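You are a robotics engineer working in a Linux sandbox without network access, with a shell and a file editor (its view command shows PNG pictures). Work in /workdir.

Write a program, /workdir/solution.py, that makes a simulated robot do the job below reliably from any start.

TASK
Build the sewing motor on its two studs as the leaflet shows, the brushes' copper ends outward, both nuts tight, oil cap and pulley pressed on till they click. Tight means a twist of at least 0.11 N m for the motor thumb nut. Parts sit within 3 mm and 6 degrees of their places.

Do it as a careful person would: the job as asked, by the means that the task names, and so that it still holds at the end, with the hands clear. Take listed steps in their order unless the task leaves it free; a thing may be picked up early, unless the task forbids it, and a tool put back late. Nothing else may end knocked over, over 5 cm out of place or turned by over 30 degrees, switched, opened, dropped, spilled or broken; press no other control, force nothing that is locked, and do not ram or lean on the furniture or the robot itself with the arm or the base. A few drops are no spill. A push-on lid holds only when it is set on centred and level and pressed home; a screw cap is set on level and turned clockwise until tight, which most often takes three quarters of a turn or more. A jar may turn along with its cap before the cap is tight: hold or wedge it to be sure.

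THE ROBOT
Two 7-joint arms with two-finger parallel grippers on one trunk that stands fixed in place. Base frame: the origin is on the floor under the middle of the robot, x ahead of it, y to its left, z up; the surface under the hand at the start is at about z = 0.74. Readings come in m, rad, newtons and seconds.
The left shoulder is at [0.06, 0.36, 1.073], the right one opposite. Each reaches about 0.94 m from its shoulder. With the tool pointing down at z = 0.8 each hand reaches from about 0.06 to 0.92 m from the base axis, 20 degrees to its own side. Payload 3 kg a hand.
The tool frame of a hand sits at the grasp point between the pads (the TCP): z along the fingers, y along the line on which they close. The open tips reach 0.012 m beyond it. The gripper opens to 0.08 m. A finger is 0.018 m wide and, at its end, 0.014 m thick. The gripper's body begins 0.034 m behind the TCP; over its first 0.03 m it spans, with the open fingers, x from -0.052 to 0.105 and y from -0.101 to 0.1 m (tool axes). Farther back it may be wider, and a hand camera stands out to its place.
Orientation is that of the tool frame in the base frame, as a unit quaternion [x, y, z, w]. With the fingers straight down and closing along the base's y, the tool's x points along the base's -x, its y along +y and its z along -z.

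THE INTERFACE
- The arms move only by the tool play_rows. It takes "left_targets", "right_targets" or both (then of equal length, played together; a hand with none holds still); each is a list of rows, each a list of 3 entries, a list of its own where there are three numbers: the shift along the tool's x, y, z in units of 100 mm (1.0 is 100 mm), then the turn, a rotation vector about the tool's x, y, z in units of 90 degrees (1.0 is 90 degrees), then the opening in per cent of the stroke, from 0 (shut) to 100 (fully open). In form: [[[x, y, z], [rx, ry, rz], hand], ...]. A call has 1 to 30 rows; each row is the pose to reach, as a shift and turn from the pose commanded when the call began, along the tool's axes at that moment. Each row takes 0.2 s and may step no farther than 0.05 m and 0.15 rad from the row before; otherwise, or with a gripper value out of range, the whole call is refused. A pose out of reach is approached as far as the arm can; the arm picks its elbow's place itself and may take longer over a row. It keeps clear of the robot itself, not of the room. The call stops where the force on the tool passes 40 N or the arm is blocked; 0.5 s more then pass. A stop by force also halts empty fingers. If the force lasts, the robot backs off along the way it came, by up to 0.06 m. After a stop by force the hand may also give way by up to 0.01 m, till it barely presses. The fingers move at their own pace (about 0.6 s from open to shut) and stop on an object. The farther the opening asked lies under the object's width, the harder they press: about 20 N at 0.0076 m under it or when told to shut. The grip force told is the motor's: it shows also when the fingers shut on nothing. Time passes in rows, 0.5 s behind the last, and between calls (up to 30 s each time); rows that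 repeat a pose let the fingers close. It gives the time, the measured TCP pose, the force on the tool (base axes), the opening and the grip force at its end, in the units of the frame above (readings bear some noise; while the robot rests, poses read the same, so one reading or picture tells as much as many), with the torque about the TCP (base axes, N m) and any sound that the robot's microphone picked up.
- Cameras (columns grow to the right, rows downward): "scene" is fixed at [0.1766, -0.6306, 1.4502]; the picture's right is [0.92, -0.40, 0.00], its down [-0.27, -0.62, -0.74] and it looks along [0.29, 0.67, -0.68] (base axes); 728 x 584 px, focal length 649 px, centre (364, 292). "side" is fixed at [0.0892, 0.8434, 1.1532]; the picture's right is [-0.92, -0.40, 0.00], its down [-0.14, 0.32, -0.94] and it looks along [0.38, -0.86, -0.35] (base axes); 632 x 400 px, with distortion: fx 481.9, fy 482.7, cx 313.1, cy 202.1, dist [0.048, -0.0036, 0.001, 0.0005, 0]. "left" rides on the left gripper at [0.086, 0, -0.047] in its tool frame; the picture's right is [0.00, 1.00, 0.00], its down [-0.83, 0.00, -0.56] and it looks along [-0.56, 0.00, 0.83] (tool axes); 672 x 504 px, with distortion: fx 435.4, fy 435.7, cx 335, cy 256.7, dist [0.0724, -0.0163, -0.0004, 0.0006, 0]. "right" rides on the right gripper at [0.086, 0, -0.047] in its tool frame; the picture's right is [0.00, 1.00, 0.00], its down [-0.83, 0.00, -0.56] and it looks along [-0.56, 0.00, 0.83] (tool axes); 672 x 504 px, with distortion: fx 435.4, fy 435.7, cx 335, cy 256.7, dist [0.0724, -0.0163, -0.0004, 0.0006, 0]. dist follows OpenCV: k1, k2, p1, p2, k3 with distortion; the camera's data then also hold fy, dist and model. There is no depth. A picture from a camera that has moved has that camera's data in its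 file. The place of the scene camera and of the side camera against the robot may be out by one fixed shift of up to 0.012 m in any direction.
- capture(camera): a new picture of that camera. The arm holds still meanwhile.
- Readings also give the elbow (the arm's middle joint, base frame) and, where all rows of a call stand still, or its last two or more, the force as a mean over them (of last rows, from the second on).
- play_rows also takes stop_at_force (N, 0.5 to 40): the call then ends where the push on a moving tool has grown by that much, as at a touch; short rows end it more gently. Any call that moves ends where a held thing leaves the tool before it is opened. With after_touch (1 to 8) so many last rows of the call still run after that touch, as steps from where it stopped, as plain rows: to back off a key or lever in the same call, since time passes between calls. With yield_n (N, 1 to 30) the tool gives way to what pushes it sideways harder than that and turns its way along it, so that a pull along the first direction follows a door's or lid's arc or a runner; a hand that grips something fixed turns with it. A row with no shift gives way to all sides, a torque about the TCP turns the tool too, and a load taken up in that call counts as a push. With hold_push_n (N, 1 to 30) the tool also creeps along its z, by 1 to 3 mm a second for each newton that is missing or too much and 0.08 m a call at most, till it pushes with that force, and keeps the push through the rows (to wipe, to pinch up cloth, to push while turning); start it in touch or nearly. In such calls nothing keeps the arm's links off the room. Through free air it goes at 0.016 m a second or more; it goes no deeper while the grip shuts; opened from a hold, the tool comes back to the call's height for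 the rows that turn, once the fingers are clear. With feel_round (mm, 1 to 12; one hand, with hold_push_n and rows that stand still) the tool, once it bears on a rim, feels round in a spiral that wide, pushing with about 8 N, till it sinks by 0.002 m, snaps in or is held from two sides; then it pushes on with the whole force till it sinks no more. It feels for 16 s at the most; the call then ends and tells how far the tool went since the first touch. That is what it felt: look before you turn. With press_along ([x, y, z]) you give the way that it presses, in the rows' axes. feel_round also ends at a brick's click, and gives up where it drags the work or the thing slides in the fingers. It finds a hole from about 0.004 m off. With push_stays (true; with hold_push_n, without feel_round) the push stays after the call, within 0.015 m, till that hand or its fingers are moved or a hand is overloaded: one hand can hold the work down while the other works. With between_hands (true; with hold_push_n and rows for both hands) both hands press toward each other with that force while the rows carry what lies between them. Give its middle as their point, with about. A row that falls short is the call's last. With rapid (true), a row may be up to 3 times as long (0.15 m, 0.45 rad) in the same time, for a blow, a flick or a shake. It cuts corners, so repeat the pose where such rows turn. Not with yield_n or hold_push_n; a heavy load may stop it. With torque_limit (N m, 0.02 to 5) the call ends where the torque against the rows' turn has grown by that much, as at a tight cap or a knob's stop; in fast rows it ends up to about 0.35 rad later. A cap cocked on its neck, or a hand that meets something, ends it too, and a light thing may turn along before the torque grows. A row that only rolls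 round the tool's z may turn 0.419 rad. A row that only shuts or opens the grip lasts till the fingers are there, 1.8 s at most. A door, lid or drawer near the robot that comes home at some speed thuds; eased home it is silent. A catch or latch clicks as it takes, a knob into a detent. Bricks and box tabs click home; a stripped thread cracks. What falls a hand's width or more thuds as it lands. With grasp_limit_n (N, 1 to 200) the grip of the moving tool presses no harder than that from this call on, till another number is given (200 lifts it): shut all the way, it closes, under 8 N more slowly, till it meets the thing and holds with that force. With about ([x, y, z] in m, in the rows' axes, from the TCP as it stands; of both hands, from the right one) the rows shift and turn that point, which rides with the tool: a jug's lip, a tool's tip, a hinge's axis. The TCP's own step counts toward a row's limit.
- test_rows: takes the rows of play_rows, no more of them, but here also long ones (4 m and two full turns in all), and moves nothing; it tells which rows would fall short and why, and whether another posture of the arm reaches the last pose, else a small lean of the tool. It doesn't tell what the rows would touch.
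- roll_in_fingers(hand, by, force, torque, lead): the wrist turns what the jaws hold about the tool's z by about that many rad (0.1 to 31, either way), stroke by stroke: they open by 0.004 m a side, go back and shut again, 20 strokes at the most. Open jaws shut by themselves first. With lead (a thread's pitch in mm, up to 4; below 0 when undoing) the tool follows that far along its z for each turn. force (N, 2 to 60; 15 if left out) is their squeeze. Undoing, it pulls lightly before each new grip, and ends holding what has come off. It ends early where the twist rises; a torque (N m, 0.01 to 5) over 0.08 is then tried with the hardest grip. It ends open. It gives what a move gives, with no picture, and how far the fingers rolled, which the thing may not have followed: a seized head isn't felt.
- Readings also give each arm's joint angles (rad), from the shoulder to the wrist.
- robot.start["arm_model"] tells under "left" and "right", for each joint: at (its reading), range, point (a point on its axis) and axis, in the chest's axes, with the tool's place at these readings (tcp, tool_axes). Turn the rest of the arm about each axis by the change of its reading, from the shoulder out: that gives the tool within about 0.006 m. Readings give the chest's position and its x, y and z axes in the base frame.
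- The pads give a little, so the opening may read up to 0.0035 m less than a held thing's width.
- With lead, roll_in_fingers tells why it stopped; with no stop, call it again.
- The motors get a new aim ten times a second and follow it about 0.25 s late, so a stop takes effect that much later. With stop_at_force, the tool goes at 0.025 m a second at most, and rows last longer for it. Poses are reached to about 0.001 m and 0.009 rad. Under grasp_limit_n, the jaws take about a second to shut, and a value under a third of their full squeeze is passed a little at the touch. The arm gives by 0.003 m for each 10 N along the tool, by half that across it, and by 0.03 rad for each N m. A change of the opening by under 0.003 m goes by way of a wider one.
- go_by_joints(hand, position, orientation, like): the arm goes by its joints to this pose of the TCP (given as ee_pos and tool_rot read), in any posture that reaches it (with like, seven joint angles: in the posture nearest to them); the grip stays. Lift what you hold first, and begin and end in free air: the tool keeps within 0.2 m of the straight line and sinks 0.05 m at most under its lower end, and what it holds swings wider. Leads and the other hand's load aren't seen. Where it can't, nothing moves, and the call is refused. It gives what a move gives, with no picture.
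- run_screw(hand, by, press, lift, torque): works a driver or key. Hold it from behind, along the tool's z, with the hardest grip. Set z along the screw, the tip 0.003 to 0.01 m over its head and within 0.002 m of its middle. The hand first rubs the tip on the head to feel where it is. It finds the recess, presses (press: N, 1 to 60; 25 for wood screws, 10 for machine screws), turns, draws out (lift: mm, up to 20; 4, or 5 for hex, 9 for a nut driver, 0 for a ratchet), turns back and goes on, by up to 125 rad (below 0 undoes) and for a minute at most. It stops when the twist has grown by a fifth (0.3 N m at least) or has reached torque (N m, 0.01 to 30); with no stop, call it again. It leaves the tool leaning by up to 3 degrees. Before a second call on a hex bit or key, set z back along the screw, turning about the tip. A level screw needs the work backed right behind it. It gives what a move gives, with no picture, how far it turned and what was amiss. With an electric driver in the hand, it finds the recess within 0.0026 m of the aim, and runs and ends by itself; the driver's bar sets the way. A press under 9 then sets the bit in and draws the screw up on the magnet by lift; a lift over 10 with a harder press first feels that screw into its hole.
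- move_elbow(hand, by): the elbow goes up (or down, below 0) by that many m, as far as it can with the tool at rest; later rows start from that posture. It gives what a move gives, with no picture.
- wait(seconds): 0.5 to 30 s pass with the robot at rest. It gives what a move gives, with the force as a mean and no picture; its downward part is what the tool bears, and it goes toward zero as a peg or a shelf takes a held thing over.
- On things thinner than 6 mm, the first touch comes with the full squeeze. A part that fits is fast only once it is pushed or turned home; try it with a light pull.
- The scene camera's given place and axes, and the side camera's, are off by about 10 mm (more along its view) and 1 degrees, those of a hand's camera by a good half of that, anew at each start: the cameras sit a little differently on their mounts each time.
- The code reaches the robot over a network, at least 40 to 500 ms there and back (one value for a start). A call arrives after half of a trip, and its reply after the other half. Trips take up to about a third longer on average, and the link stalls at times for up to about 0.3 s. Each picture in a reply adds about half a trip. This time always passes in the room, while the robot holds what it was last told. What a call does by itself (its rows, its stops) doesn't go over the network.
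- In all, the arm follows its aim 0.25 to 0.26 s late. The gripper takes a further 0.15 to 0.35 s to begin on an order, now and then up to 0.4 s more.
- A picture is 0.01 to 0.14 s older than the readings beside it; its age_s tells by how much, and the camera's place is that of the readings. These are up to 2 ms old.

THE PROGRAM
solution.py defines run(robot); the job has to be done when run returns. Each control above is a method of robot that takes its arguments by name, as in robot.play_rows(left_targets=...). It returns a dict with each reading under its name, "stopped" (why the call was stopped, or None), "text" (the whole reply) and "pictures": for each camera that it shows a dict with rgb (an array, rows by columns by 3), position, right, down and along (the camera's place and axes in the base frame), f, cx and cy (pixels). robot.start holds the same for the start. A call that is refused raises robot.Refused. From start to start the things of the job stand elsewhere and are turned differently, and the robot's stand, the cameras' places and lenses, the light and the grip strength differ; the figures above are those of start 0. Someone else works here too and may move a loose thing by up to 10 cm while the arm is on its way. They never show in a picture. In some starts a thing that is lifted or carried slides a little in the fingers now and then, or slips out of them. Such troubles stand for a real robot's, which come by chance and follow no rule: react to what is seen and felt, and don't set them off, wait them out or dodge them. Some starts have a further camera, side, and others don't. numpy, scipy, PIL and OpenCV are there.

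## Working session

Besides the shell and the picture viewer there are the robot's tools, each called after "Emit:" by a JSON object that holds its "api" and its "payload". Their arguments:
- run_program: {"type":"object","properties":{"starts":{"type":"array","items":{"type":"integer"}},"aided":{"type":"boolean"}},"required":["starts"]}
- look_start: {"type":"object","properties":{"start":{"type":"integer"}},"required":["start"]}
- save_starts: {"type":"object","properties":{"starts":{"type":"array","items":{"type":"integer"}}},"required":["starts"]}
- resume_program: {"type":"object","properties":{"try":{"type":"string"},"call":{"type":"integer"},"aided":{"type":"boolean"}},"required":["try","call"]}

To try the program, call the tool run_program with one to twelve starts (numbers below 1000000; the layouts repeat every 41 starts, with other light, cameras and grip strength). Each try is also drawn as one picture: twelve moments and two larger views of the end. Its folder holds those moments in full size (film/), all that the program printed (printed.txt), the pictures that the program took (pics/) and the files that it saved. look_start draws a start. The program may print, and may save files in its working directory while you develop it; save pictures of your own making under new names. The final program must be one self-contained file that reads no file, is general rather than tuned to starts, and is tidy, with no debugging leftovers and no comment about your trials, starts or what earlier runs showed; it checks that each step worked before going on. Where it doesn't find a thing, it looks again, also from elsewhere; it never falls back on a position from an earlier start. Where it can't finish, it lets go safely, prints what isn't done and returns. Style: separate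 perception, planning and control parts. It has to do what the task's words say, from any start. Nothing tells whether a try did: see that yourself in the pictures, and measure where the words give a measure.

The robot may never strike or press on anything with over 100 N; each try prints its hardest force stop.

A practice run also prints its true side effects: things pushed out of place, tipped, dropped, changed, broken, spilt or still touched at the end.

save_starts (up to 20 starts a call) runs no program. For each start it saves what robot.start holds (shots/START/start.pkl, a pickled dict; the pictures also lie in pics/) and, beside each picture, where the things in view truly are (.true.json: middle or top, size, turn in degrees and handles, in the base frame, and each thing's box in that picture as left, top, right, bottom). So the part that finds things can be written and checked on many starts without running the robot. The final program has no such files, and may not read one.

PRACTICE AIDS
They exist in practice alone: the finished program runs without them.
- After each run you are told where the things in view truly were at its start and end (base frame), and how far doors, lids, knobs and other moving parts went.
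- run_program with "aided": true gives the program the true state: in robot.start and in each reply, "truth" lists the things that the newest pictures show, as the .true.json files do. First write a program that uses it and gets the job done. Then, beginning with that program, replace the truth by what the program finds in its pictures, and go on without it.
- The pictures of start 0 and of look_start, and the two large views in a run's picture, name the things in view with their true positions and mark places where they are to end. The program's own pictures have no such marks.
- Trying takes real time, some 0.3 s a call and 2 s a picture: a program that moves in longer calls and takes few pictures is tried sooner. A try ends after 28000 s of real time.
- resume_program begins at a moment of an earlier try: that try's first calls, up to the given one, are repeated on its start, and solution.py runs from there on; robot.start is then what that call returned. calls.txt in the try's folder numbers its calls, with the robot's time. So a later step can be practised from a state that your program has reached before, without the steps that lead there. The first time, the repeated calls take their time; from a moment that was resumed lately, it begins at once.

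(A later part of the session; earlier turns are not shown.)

Emit:
{"api": "run_program", "payload": {"starts": [57,58,59,60,61,62,63,64,65,66,67,68], "aided": true}}

```text
start 57: the program ran to its end; ended at 188 s after 114 calls; force stops 0; side effects: none; picture: runs/020_start57/film.png
truly, at the start (base frame, m): lower end shield middle [0.412, 0.077, 0.825], turned 98.0 degrees; bearing bush middle [0.433, -0.054, 0.759], turned 162.0 degrees; felt oil wick middle [0.33, 0.176, 0.761], turned -90.0 degrees; bearing bush middle [0.374, -0.046, 0.759], turned -140.0 degrees; felt oil wick middle [0.33, -0.196, 0.761], turned -90.0 degrees; brush plate middle [0.439, 0.333, 0.76], turned -176.0 degrees; carbon brush middle [0.342, 0.073, 0.758], turned 177.0 degrees; carbon brush middle [0.55, 0.289, 0.758], turned 176.0 degrees; field stack middle [0.535, -0.035, 0.776], turned 42.0 degrees; armature middle [0.281, 0.315, 0.769], turned 125.0 degrees; cooling fan middle [0.41, -0.135, 0.762], turned -90.0 degrees; thrust washer middle [0.41, -0.205, 0.763], turned -90.0 degrees; upper end shield middle [0.309, -0.08, 0.764], turned -176.0 degrees; stud sleeve middle [0.33, -0.26, 0.761], turned -90.0 degrees; stud sleeve middle [0.33, -0.32, 0.761], turned -90.0 degrees; oil cap middle [0.451, -0.34, 0.757], turned 95.0 degrees
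truly, at the end (base frame, m): lower end shield middle [0.412, 0.077, 0.825], turned 98.0 degrees; bearing bush middle [0.433, -0.054, 0.759], turned 162.0 degrees; felt oil wick middle [0.33, 0.176, 0.761], turned -90.0 degrees; bearing bush middle [0.374, -0.046, 0.759], turned -140.0 degrees; felt oil wick middle [0.33, -0.196, 0.761], turned -90.0 degrees; brush plate middle [0.439, 0.333, 0.76], turned -176.0 degrees; carbon brush middle [0.342, 0.073, 0.758], turned 177.0 degrees; carbon brush middle [0.55, 0.289, 0.758], turned 176.0 degrees; field stack middle [0.535, -0.035, 0.776], turned 42.0 degrees; armature middle [0.281, 0.315, 0.769], turned 125.0 degrees; cooling fan middle [0.41, -0.135, 0.762], turned -90.0 degrees; thrust washer middle [0.41, -0.205, 0.763], turned -90.0 degrees; upper end shield middle [0.309, -0.08, 0.764], turned -176.0 degrees; stud sleeve middle [0.33, -0.26, 0.761], turned -90.0 degrees; stud sleeve middle [0.33, -0.32, 0.761], turned -90.0 degrees; oil cap middle [0.451, -0.34, 0.757], turned 95.0 degrees
32 203 s real; cpu 11

start 58: the program ran to its end; ended at 176 s after 98 calls; force stops 0; side effects: none; picture: runs/020_start58/film.png
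truly, at the start (base frame, m): lower end shield middle [0.464, -0.065, 0.825], turned 24.0 degrees; bearing bush middle [0.645, -0.041, 0.759], turned -145.0 degrees; felt oil wick middle [0.48, 0.126, 0.761], turned -90.0 degrees; bearing bush middle [0.618, 0.035, 0.759], turned -29.0 degrees; felt oil wick middle [0.48, -0.246, 0.761], turned -90.0 degrees; brush plate middle [0.521, 0.33, 0.76], turned -24.0 degrees; carbon brush middle [0.694, 0.093, 0.758], turned 68.0 degrees; carbon brush middle [0.563, 0.162, 0.758], turned 147.0 degrees; field stack middle [0.692, 0.255, 0.776], turned 61.0 degrees; armature middle [0.636, -0.107, 0.769], turned 121.0 degrees; cooling fan middle [0.56, -0.185, 0.762], turned -90.0 degrees; thrust washer middle [0.56, -0.255, 0.763], turned -90.0 degrees; upper end shield middle [0.641, -0.23, 0.764], turned 41.0 degrees; stud sleeve middle [0.48, -0.31, 0.761], turned -90.0 degrees; stud sleeve middle [0.48, -0.37, 0.761], turned -90.0 degrees; oil cap middle [0.707, -0.068, 0.757], turned 65.0 degrees
truly, at the end (base frame, m): lower end shield middle [0.464, -0.065, 0.825], turned 24.0 degrees; bearing bush middle [0.645, -0.041, 0.759], turned -145.0 degrees; felt oil wick middle [0.48, 0.126, 0.761], turned -90.0 degrees; bearing bush middle [0.618, 0.035, 0.759], turned -29.0 degrees; felt oil wick middle [0.48, -0.246, 0.761], turned -90.0 degrees; brush plate middle [0.521, 0.33, 0.76], turned -24.0 degrees; carbon brush middle [0.694, 0.093, 0.758], turned 68.0 degrees; carbon brush middle [0.563, 0.162, 0.758], turned 147.0 degrees; field stack middle [0.692, 0.255, 0.776], turned 61.0 degrees; armature middle [0.636, -0.107, 0.769], turned 121.0 degrees; cooling fan middle [0.56, -0.185, 0.762], turned -90.0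 degrees; thrust washer middle [0.56, -0.255, 0.763], turned -90.0 degrees; upper end shield middle [0.641, -0.23, 0.764], turned 41.0 degrees; stud sleeve middle [0.48, -0.31, 0.761], turned -90.0 degrees; stud sleeve middle [0.48, -0.37, 0.761], turned -90.0 degrees; oil cap middle [0.707, -0.068, 0.757], turned 65.0 degrees
29 199 s real; cpu 10

start 59: the program ran to its end; ended at 149 s after 103 calls; force stops 0; side effects: none; picture: runs/020_start59/film.png
truly, at the start (base frame, m): lower end shield middle [0.455, -0.06, 0.825], turned -90.0 degrees; bearing bush middle [0.354, 0.163, 0.759], turned -165.0 degrees; felt oil wick middle [0.33, 0.126, 0.761], turned -90.0 degrees; bearing bush middle [0.309, -0.122, 0.759], turned -77.0 degrees; felt oil wick middle [0.33, -0.246, 0.761], turned -90.0 degrees; brush plate middle [0.338, 0.252, 0.76], turned 170.0 degrees; carbon brush middle [0.253, 0.281, 0.746], turned 178.0 degrees; carbon brush middle [0.562, 0.027, 0.758], turned -102.0 degrees; field stack middle [0.259, -0.053, 0.774], turned 27.0 degrees; armature middle [0.415, 0.279, 0.77], turned -54.0 degrees; cooling fan middle [0.41, -0.185, 0.762], turned -90.0 degrees; thrust washer middle [0.41, -0.255, 0.763], turned -90.0 degrees; upper end shield middle [0.494, -0.195, 0.764], turned 113.0 degrees; stud sleeve middle [0.33, -0.31, 0.761], turned -90.0 degrees; stud sleeve middle [0.33, -0.37, 0.761], turned -90.0 degrees; oil cap middle [0.473, -0.447, 0.757], turned 94.0 degrees
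truly, at the end (base frame, m): lower end shield middle [0.455, -0.06, 0.825], turned -90.0 degrees; bearing bush middle [0.354, 0.163, 0.759], turned -165.0 degrees; felt oil wick middle [0.33, 0.126, 0.761], turned -90.0 degrees; bearing bush middle [0.309, -0.122, 0.759], turned -77.0 degrees; felt oil wick middle [0.33, -0.246, 0.761], turned -90.0 degrees; brush plate middle [0.338, 0.252, 0.76], turned 170.0 degrees; carbon brush middle [0.253, 0.281, 0.746], turned 178.0 degrees; carbon brush middle [0.562, 0.027, 0.758], turned -102.0 degrees; field stack middle [0.259, -0.053, 0.774], turned 27.0 degrees; armature middle [0.415, 0.279, 0.77], turned -54.0 degrees; cooling fan middle [0.41, -0.185, 0.762], turned -90.0 degrees; upper end shield middle [0.494, -0.195, 0.764], turned 113.0 degrees; oil cap middle [0.473, -0.447, 0.757], turned 94.0 degrees; motor thumb nut middle [0.371, -0.377, 0.759], turned -82.0 degrees; motor thumb nut middle [0.284, -0.175, 0.759], turned 11.0 degrees; belt pulley middle [0.56, -0.434, 0.76], turned -27.0 degrees
29 180 s real; cpu 11

start 60: the program ran to its end; ended at 146 s after 103 calls; force stops 0; side effects: none; picture: runs/020_start60/film.png
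truly, at the start (base frame, m): lower end shield middle [0.387, 0.068, 0.825], turned 70.0 degrees; bearing bush middle [0.289, -0.053, 0.759], turned -101.0 degrees; felt oil wick middle [0.33, 0.226, 0.761], turned -90.0 degrees; bearing bush middle [0.531, 0.141, 0.759], turned -101.0 degrees; felt oil wick middle [0.33, -0.146, 0.761], turned -90.0 degrees; brush plate middle [0.441, 0.232, 0.76], turned -100.0 degrees; carbon brush middle [0.382, 0.179, 0.758], turned -158.0 degrees; carbon brush middle [0.249, 0.161, 0.743], turned 46.0 degrees; field stack middle [0.49, 0.389, 0.776], turned -7.0 degrees; armature middle [0.352, 0.375, 0.769], turned 63.0 degrees; cooling fan middle [0.41, -0.085, 0.762], turned -90.0 degrees; thrust washer middle [0.41, -0.155, 0.763], turned -90.0 degrees; upper end shield middle [0.578, -0.275, 0.764], turned -136.0 degrees; stud sleeve middle [0.33, -0.21, 0.761], turned -90.0 degrees; stud sleeve middle [0.33, -0.27, 0.761], turned -90.0 degrees; oil cap middle [0.468, -0.157, 0.757], turned 75.0 degrees
truly, at the end (base frame, m): lower end shield middle [0.387, 0.068, 0.825], turned 70.0 degrees; bearing bush middle [0.289, -0.053, 0.759], turned -101.0 degrees; felt oil wick middle [0.33, 0.226, 0.761], turned -90.0 degrees; bearing bush middle [0.531, 0.141, 0.759], turned -101.0 degrees; felt oil wick middle [0.33, -0.146, 0.761], turned -90.0 degrees; brush plate middle [0.441, 0.232, 0.76], turned -100.0 degrees; carbon brush middle [0.382, 0.179, 0.758], turned -158.0 degrees; carbon brush middle [0.249, 0.161, 0.743], turned 46.0 degrees; field stack middle [0.49, 0.389, 0.776], turned -7.0 degrees; armature middle [0.352, 0.375, 0.769], turned 63.0 degrees; cooling fan middle [0.41, -0.085, 0.762], turned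 -90.0 degrees; thrust washer middle [0.41, -0.155, 0.763], turned -90.0 degrees; upper end shield middle [0.578, -0.275, 0.764], turned -136.0 degrees; stud sleeve middle [0.33, -0.21, 0.761], turned -90.0 degrees; stud sleeve middle [0.33, -0.27, 0.761], turned -90.0 degrees; oil cap middle [0.468, -0.157, 0.757], turned 75.0 degrees
near no clear way for the left arm
30 171 s real; cpu 11

start 61: the program ran to its end; ended at 148 s after 101 calls; force stops 0; side effects: none; picture: runs/020_start61/film.png
truly, at the start (base frame, m): lower end shield middle [0.386, 0.072, 0.825], turned 63.0 degrees; bearing bush middle [0.287, 0.01, 0.759], turned -170.0 degrees; felt oil wick middle [0.33, 0.226, 0.761], turned -90.0 degrees; bearing bush middle [0.526, -0.274, 0.759], turned -2.0 degrees; felt oil wick middle [0.33, -0.146, 0.761], turned -90.0 degrees; brush plate middle [0.272, 0.359, 0.76], turned -178.0 degrees; carbon brush middle [0.344, 0.323, 0.758], turned -104.0 degrees; carbon brush middle [0.568, 0.247, 0.758], turned -34.0 degrees; field stack middle [0.499, 0.154, 0.776], turned 2.0 degrees; armature middle [0.538, 0.3, 0.769], turned -147.0 degrees; cooling fan middle [0.41, -0.085, 0.762], turned -90.0 degrees; thrust washer middle [0.41, -0.155, 0.763], turned -90.0 degrees; upper end shield middle [0.513, 0.051, 0.764], turned -40.0 degrees; stud sleeve middle [0.33, -0.21, 0.761], turned -90.0 degrees; stud sleeve middle [0.33, -0.27, 0.761], turned -90.0 degrees; oil cap middle [0.353, -0.351, 0.757], turned 170.0 degrees
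truly, at the end (base frame, m): lower end shield middle [0.386, 0.072, 0.825], turned 63.0 degrees; bearing bush middle [0.287, 0.01, 0.759], turned -170.0 degrees; felt oil wick middle [0.33, 0.226, 0.761], turned -90.0 degrees; bearing bush middle [0.526, -0.274, 0.759], turned -2.0 degrees; felt oil wick middle [0.33, -0.146, 0.761], turned -90.0 degrees; brush plate middle [0.272, 0.359, 0.76], turned -178.0 degrees; carbon brush middle [0.344, 0.323, 0.758], turned -104.0 degrees; carbon brush middle [0.568, 0.247, 0.758], turned -34.0 degrees; field stack middle [0.499, 0.154, 0.776], turned 2.0 degrees; armature middle [0.538, 0.3, 0.769], turned -147.0 degrees; cooling fan middle [0.41, -0.085, 0.762], turned -90.0 degrees; thrust washer middle [0.41, -0.155, 0.763], turned -90.0 degrees; upper end shield middle [0.513, 0.051, 0.764], turned -40.0 degrees; stud sleeve middle [0.33, -0.21, 0.761], turned -90.0 degrees; stud sleeve middle [0.33, -0.27, 0.761], turned -90.0 degrees; oil cap middle [0.353, -0.351, 0.757], turned 170.0 degrees
near the right arm refused a move: it found no way there; nothing moved
28 173 s real; cpu 10

start 62: the program ran to its end; ended at 163 s after 104 calls; force stops 0; side effects: none; picture: runs/020_start62/film.png
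truly, at the start (base frame, m): lower end shield middle [0.515, 0.119, 0.825], turned -173.0 degrees; bearing bush middle [0.439, 0.408, 0.759], turned -69.0 degrees; felt oil wick middle [0.33, 0.276, 0.761], turned -90.0 degrees; bearing bush middle [0.251, -0.193, 0.748], turned 89.0 degrees; felt oil wick middle [0.33, -0.096, 0.761], turned -90.0 degrees; brush plate middle [0.299, 0.356, 0.76], turned -75.0 degrees; carbon brush middle [0.41, 0.458, 0.758], turned -106.0 degrees; carbon brush middle [0.278, 0.437, 0.758], turned -57.0 degrees; field stack middle [0.535, 0.34, 0.776], turned -103.0 degrees; armature middle [0.285, 0.133, 0.769], turned -92.0 degrees; cooling fan middle [0.41, -0.035, 0.762], turned -90.0 degrees; thrust washer middle [0.41, -0.105, 0.763], turned -90.0 degrees; upper end shield middle [0.558, -0.224, 0.764], turned 125.0 degrees; stud sleeve middle [0.33, -0.16, 0.761], turned -90.0 degrees; stud sleeve middle [0.33, -0.22, 0.761], turned -90.0 degrees; oil cap middle [0.265, -0.138, 0.755], turned -145.0 degrees
truly, at the end (base frame, m): lower end shield middle [0.515, 0.119, 0.825], turned -173.0 degrees; bearing bush middle [0.439, 0.408, 0.759], turned -69.0 degrees; felt oil wick middle [0.33, 0.276, 0.761], turned -90.0 degrees; bearing bush middle [0.251, -0.193, 0.748], turned 89.0 degrees; felt oil wick middle [0.33, -0.096, 0.761], turned -90.0 degrees; brush plate middle [0.299, 0.356, 0.76], turned -75.0 degrees; carbon brush middle [0.41, 0.458, 0.758], turned -106.0 degrees; carbon brush middle [0.278, 0.437, 0.758], turned -57.0 degrees; field stack middle [0.535, 0.34, 0.776], turned -103.0 degrees; armature middle [0.285, 0.133, 0.769], turned -92.0 degrees; cooling fan middle [0.41, -0.035, 0.762], turned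 -90.0 degrees; thrust washer middle [0.41, -0.105, 0.763], turned -90.0 degrees; upper end shield middle [0.558, -0.224, 0.764], turned 125.0 degrees; stud sleeve middle [0.33, -0.16, 0.761], turned -90.0 degrees; stud sleeve middle [0.33, -0.22, 0.761], turned -90.0 degrees; oil cap middle [0.265, -0.138, 0.755], turned -145.0 degrees
near the right arm didn't get there (out of reach)
30 193 s real; cpu 12

start 63: the program ran to its end; ended at 169 s after 109 calls; force stops 0; side effects: none; picture: runs/020_start63/film.png
truly, at the start (base frame, m): lower end shield middle [0.506, 0.01, 0.825], turned 174.0 degrees; bearing bush middle [0.336, 0.031, 0.747], turned 165.0 degrees; felt oil wick middle [0.43, 0.226, 0.761], turned -90.0 degrees; bearing bush middle [0.584, 0.109, 0.759], turned -59.0 degrees; felt oil wick middle [0.43, -0.146, 0.761], turned -90.0 degrees; brush plate middle [0.365, 0.098, 0.759], turned -24.0 degrees; carbon brush middle [0.412, 0.352, 0.758], turned 98.0 degrees; carbon brush middle [0.526, 0.22, 0.758], turned 10.0 degrees; field stack middle [0.648, 0.314, 0.776], turned 34.0 degrees; armature middle [0.652, 0.161, 0.769], turned -55.0 degrees; cooling fan middle [0.51, -0.085, 0.762], turned -90.0 degrees; thrust washer middle [0.51, -0.155, 0.763], turned -90.0 degrees; upper end shield middle [0.544, -0.337, 0.764], turned 14.0 degrees; stud sleeve middle [0.43, -0.21, 0.761], turned -90.0 degrees; stud sleeve middle [0.43, -0.27, 0.761], turned -90.0 degrees; oil cap middle [0.388, -0.022, 0.757], turned -127.0 degrees
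truly, at the end (base frame, m): lower end shield middle [0.506, 0.01, 0.825], turned 174.0 degrees; bearing bush middle [0.336, 0.031, 0.747], turned 165.0 degrees; felt oil wick middle [0.43, 0.226, 0.761], turned -90.0 degrees; bearing bush middle [0.584, 0.109, 0.759], turned -59.0 degrees; felt oil wick middle [0.43, -0.146, 0.761], turned -90.0 degrees; brush plate middle [0.365, 0.098, 0.759], turned -24.0 degrees; carbon brush middle [0.412, 0.352, 0.758], turned 98.0 degrees; carbon brush middle [0.526, 0.22, 0.758], turned 10.0 degrees; field stack middle [0.648, 0.314, 0.776], turned 34.0 degrees; armature middle [0.652, 0.161, 0.769], turned -55.0 degrees; cooling fan middle [0.51, -0.085, 0.762], turned -90.0 degrees; thrust washer middle [0.51, -0.155, 0.763], turned -90.0 degrees; upper end shield middle [0.544, -0.337, 0.764], turned 14.0 degrees; stud sleeve middle [0.43, -0.21, 0.761], turned -90.0 degrees; stud sleeve middle [0.43, -0.27, 0.761], turned -90.0 degrees; oil cap middle [0.388, -0.022, 0.757], turned -127.0 degrees
29 188 s real; cpu 10

start 64: the program ran to its end; ended at 193 s after 106 calls; force stops 0; side effects: none; picture: runs/020_start64/film.png
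truly, at the start (base frame, m): lower end shield middle [0.48, 0.068, 0.825], turned -154.0 degrees; bearing bush middle [0.594, 0.285, 0.759], turned 80.0 degrees; felt oil wick middle [0.43, 0.226, 0.761], turned -90.0 degrees; bearing bush middle [0.335, -0.161, 0.747], turned 120.0 degrees; felt oil wick middle [0.43, -0.146, 0.761], turned -90.0 degrees; brush plate middle [0.611, 0.359, 0.76], turned -164.0 degrees; carbon brush middle [0.624, 0.301, 0.758], turned -2.0 degrees; carbon brush middle [0.63, 0.263, 0.758], turned -141.0 degrees; field stack middle [0.404, 0.355, 0.776], turned -175.0 degrees; armature middle [0.633, 0.032, 0.769], turned 85.0 degrees; cooling fan middle [0.51, -0.085, 0.762], turned -90.0 degrees; thrust washer middle [0.51, -0.155, 0.763], turned -90.0 degrees; upper end shield middle [0.36, -0.072, 0.762], turned 93.0 degrees; stud sleeve middle [0.43, -0.21, 0.761], turned -90.0 degrees; stud sleeve middle [0.43, -0.27, 0.761], turned -90.0 degrees; oil cap middle [0.431, -0.366, 0.754], turned -125.0 degrees
truly, at the end (base frame, m): lower end shield middle [0.48, 0.068, 0.825], turned -154.0 degrees; bearing bush middle [0.594, 0.285, 0.759], turned 80.0 degrees; felt oil wick middle [0.43, 0.226, 0.761], turned -90.0 degrees; bearing bush middle [0.335, -0.161, 0.747], turned 120.0 degrees; felt oil wick middle [0.43, -0.146, 0.761], turned -90.0 degrees; brush plate middle [0.611, 0.359, 0.76], turned -164.0 degrees; carbon brush middle [0.624, 0.301, 0.758], turned -2.0 degrees; carbon brush middle [0.63, 0.263, 0.758], turned -141.0 degrees; field stack middle [0.404, 0.355, 0.776], turned -175.0 degrees; armature middle [0.633, 0.032, 0.769], turned 85.0 degrees; cooling fan middle [0.51, -0.085, 0.762], turned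 -90.0 degrees; thrust washer middle [0.51, -0.155, 0.763], turned -90.0 degrees; upper end shield middle [0.36, -0.072, 0.762], turned 93.0 degrees; stud sleeve middle [0.43, -0.21, 0.761], turned -90.0 degrees; stud sleeve middle [0.43, -0.27, 0.761], turned -90.0 degrees; oil cap middle [0.431, -0.366, 0.754], turned -125.0 degrees
31 192 s real; cpu 9

start 65: the program ran to its end; ended at 150 s after 106 calls; force stops 0; side effects: none; picture: runs/020_start65/film.png
truly, at the start (base frame, m): lower end shield middle [0.399, -0.034, 0.825], turned 164.0 degrees; bearing bush middle [0.329, 0.076, 0.759], turned -144.0 degrees; felt oil wick middle [0.38, 0.126, 0.761], turned -90.0 degrees; bearing bush middle [0.594, -0.226, 0.759], turned 64.0 degrees; felt oil wick middle [0.38, -0.246, 0.761], turned -90.0 degrees; brush plate middle [0.546, 0.084, 0.76], turned -142.0 degrees; carbon brush middle [0.443, 0.241, 0.758], turned 174.0 degrees; carbon brush middle [0.373, 0.304, 0.758], turned 99.0 degrees; field stack middle [0.588, 0.206, 0.776], turned 21.0 degrees; armature middle [0.392, 0.069, 0.769], turned 134.0 degrees; cooling fan middle [0.46, -0.185, 0.762], turned -90.0 degrees; thrust washer middle [0.46, -0.255, 0.763], turned -90.0 degrees; upper end shield middle [0.462, -0.323, 0.764], turned 7.0 degrees; stud sleeve middle [0.38, -0.31, 0.761], turned -90.0 degrees; stud sleeve middle [0.38, -0.37, 0.761], turned -90.0 degrees; oil cap middle [0.394, -0.131, 0.757], turned -26.0 degrees
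truly, at the end (base frame, m): lower end shield middle [0.399, -0.034, 0.825], turned 164.0 degrees; bearing bush middle [0.329, 0.076, 0.759], turned -144.0 degrees; felt oil wick middle [0.38, 0.126, 0.761], turned -90.0 degrees; bearing bush middle [0.594, -0.226, 0.759], turned 64.0 degrees; felt oil wick middle [0.38, -0.246, 0.761], turned -90.0 degrees; brush plate middle [0.546, 0.084, 0.76], turned -142.0 degrees; carbon brush middle [0.443, 0.241, 0.758], turned 174.0 degrees; carbon brush middle [0.373, 0.304, 0.758], turned 99.0 degrees; field stack middle [0.588, 0.206, 0.776], turned 21.0 degrees; armature middle [0.392, 0.069, 0.769], turned 134.0 degrees; cooling fan middle [0.46, -0.185, 0.762], turned -90.0 degrees; thrust washer middle [0.46, -0.255, 0.763], turned -90.0 degrees; upper end shield middle [0.462, -0.323, 0.764], turned 7.0 degrees; stud sleeve middle [0.38, -0.31, 0.761], turned -90.0 degrees; stud sleeve middle [0.38, -0.37, 0.761], turned -90.0 degrees; oil cap middle [0.394, -0.131, 0.757], turned -26.0 degrees
29 191 s real; cpu 12

start 66: the program ran to its end; ended at 152 s after 100 calls; force stops 0; side effects: none; picture: runs/020_start66/film.png
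truly, at the start (base frame, m): lower end shield middle [0.633, 0.037, 0.825], turned -93.0 degrees; bearing bush middle [0.458, 0.281, 0.759], turned -9.0 degrees; felt oil wick middle [0.43, 0.176, 0.761], turned -90.0 degrees; bearing bush middle [0.471, -0.084, 0.759], turned 123.0 degrees; felt oil wick middle [0.43, -0.196, 0.761], turned -90.0 degrees; brush plate middle [0.519, -0.007, 0.76], turned -111.0 degrees; carbon brush middle [0.387, 0.072, 0.758], turned -156.0 degrees; carbon brush middle [0.395, 0.117, 0.758], turned -130.0 degrees; field stack middle [0.552, 0.347, 0.776], turned -2.0 degrees; armature middle [0.444, 0.017, 0.769], turned -148.0 degrees; cooling fan middle [0.51, -0.135, 0.762], turned -90.0 degrees; thrust washer middle [0.51, -0.205, 0.763], turned -90.0 degrees; upper end shield middle [0.589, -0.197, 0.764], turned -24.0 degrees; stud sleeve middle [0.43, -0.26, 0.761], turned -90.0 degrees; stud sleeve middle [0.43, -0.32, 0.761], turned -90.0 degrees; oil cap middle [0.553, -0.398, 0.757], turned 84.0 degrees
truly, at the end (base frame, m): lower end shield middle [0.633, 0.037, 0.825], turned -93.0 degrees; bearing bush middle [0.458, 0.281, 0.759], turned -9.0 degrees; felt oil wick middle [0.43, 0.176, 0.761], turned -90.0 degrees; bearing bush middle [0.471, -0.084, 0.759], turned 123.0 degrees; felt oil wick middle [0.43, -0.196, 0.761], turned -90.0 degrees; brush plate middle [0.519, -0.007, 0.76], turned -111.0 degrees; carbon brush middle [0.387, 0.072, 0.758], turned -156.0 degrees; carbon brush middle [0.395, 0.117, 0.758], turned -130.0 degrees; field stack middle [0.552, 0.347, 0.776], turned -2.0 degrees; armature middle [0.444, 0.017, 0.769], turned -148.0 degrees; cooling fan middle [0.51, -0.135, 0.762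], turned -90.0 degrees; thrust washer middle [0.51, -0.205, 0.763], turned -90.0 degrees; upper end shield middle [0.589, -0.197, 0.764], turned -24.0 degrees; stud sleeve middle [0.43, -0.26, 0.761], turned -90.0 degrees; stud sleeve middle [0.43, -0.32, 0.761], turned -90.0 degrees; oil cap middle [0.553, -0.398, 0.757], turned 84.0 degrees
30 177 s real; cpu 10

start 67: the program ran to its end; ended at 196 s after 107 calls; force stops 0; side effects: none; picture: runs/020_start67/film.png
truly, at the start (base frame, m): lower end shield middle [0.502, 0.142, 0.825], turned 89.0 degrees; bearing bush middle [0.378, 0.228, 0.759], turned -88.0 degrees; felt oil wick middle [0.43, 0.326, 0.761], turned -90.0 degrees; bearing bush middle [0.511, -0.122, 0.759], turned -31.0 degrees; felt oil wick middle [0.43, -0.046, 0.761], turned -90.0 degrees; brush plate middle [0.574, 0.291, 0.76], turned 28.0 degrees; carbon brush middle [0.504, 0.366, 0.758], turned -46.0 degrees; carbon brush middle [0.545, 0.45, 0.758], turned -107.0 degrees; field stack middle [0.375, 0.098, 0.776], turned -134.0 degrees; armature middle [0.438, 0.504, 0.769], turned -155.0 degrees; cooling fan middle [0.51, 0.015, 0.762], turned -90.0 degrees; thrust washer middle [0.51, -0.055, 0.763], turned -90.0 degrees; upper end shield middle [0.619, 0.116, 0.764], turned -28.0 degrees; stud sleeve middle [0.43, -0.11, 0.761], turned -90.0 degrees; stud sleeve middle [0.43, -0.17, 0.761], turned -90.0 degrees; oil cap middle [0.36, -0.126, 0.752], turned -88.0 degrees
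truly, at the end (base frame, m): lower end shield middle [0.502, 0.142, 0.825], turned 89.0 degrees; bearing bush middle [0.378, 0.228, 0.759], turned -88.0 degrees; felt oil wick middle [0.43, 0.326, 0.761], turned -90.0 degrees; bearing bush middle [0.511, -0.122, 0.759], turned -31.0 degrees; felt oil wick middle [0.43, -0.046, 0.761], turned -90.0 degrees; brush plate middle [0.574, 0.291, 0.76], turned 28.0 degrees; carbon brush middle [0.504, 0.366, 0.758], turned -46.0 degrees; carbon brush middle [0.545, 0.45, 0.758], turned -107.0 degrees; field stack middle [0.375, 0.098, 0.776], turned -134.0 degrees; armature middle [0.438, 0.504, 0.769], turned -155.0 degrees; cooling fan middle [0.51, 0.015, 0.762], turned -90.0 degrees; thrust washer middle [0.51, -0.055, 0.763], turned -90.0 degrees; upper end shield middle [0.619, 0.116, 0.764], turned -28.0 degrees; stud sleeve middle [0.43, -0.11, 0.761], turned -90.0 degrees; stud sleeve middle [0.43, -0.17, 0.761], turned -90.0 degrees; oil cap middle [0.36, -0.126, 0.752], turned -88.0 degrees
29 215 s real; cpu 11

start 68: the program ran to its end; ended at 177 s after 103 calls; force stops 0; side effects: none; picture: runs/020_start68/film.png
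truly, at the start (base frame, m): lower end shield middle [0.536, 0.129, 0.825], turned 21.0 degrees; bearing bush middle [0.565, 0.299, 0.759], turned 122.0 degrees; felt oil wick middle [0.38, 0.326, 0.761], turned -90.0 degrees; bearing bush middle [0.583, 0.253, 0.759], turned 146.0 degrees; felt oil wick middle [0.38, -0.046, 0.761], turned -90.0 degrees; brush plate middle [0.45, 0.29, 0.76], turned -113.0 degrees; carbon brush middle [0.589, 0.337, 0.758], turned 59.0 degrees; carbon brush middle [0.556, 0.389, 0.758], turned 80.0 degrees; field stack middle [0.4, 0.157, 0.776], turned 127.0 degrees; armature middle [0.338, 0.461, 0.769], turned 12.0 degrees; cooling fan middle [0.46, 0.015, 0.762], turned -90.0 degrees; thrust washer middle [0.46, -0.055, 0.763], turned -90.0 degrees; upper end shield middle [0.552, -0.18, 0.764], turned -178.0 degrees; stud sleeve middle [0.38, -0.11, 0.761], turned -90.0 degrees; stud sleeve middle [0.38, -0.17, 0.761], turned -90.0 degrees; oil cap middle [0.376, -0.215, 0.757], turned 1.0 degrees
truly, at the end (base frame, m): lower end shield middle [0.536, 0.129, 0.825], turned 21.0 degrees; bearing bush middle [0.565, 0.299, 0.759], turned 122.0 degrees; felt oil wick middle [0.38, 0.326, 0.761], turned -90.0 degrees; bearing bush middle [0.583, 0.253, 0.759], turned 146.0 degrees; felt oil wick middle [0.38, -0.046, 0.761], turned -90.0 degrees; brush plate middle [0.521, 0.223, 0.76], turned -108.0 degrees; carbon brush middle [0.589, 0.337, 0.758], turned 59.0 degrees; carbon brush middle [0.556, 0.389, 0.758], turned 80.0 degrees; field stack middle [0.4, 0.157, 0.776], turned 127.0 degrees; armature middle [0.338, 0.461, 0.769], turned 12.0 degrees; cooling fan middle [0.46, 0.015, 0.762], turned -90.0 degrees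; thrust washer middle [0.46, -0.055, 0.763], turned -90.0 degrees; upper end shield middle [0.552, -0.18, 0.764], turned -178.0 degrees; stud sleeve middle [0.38, -0.11, 0.761], turned -90.0 degrees; stud sleeve middle [0.38, -0.17, 0.761], turned -90.0 degrees; oil cap middle [0.376, -0.215, 0.757], turned 1.0 degrees
29 202 s real; cpu 11
```

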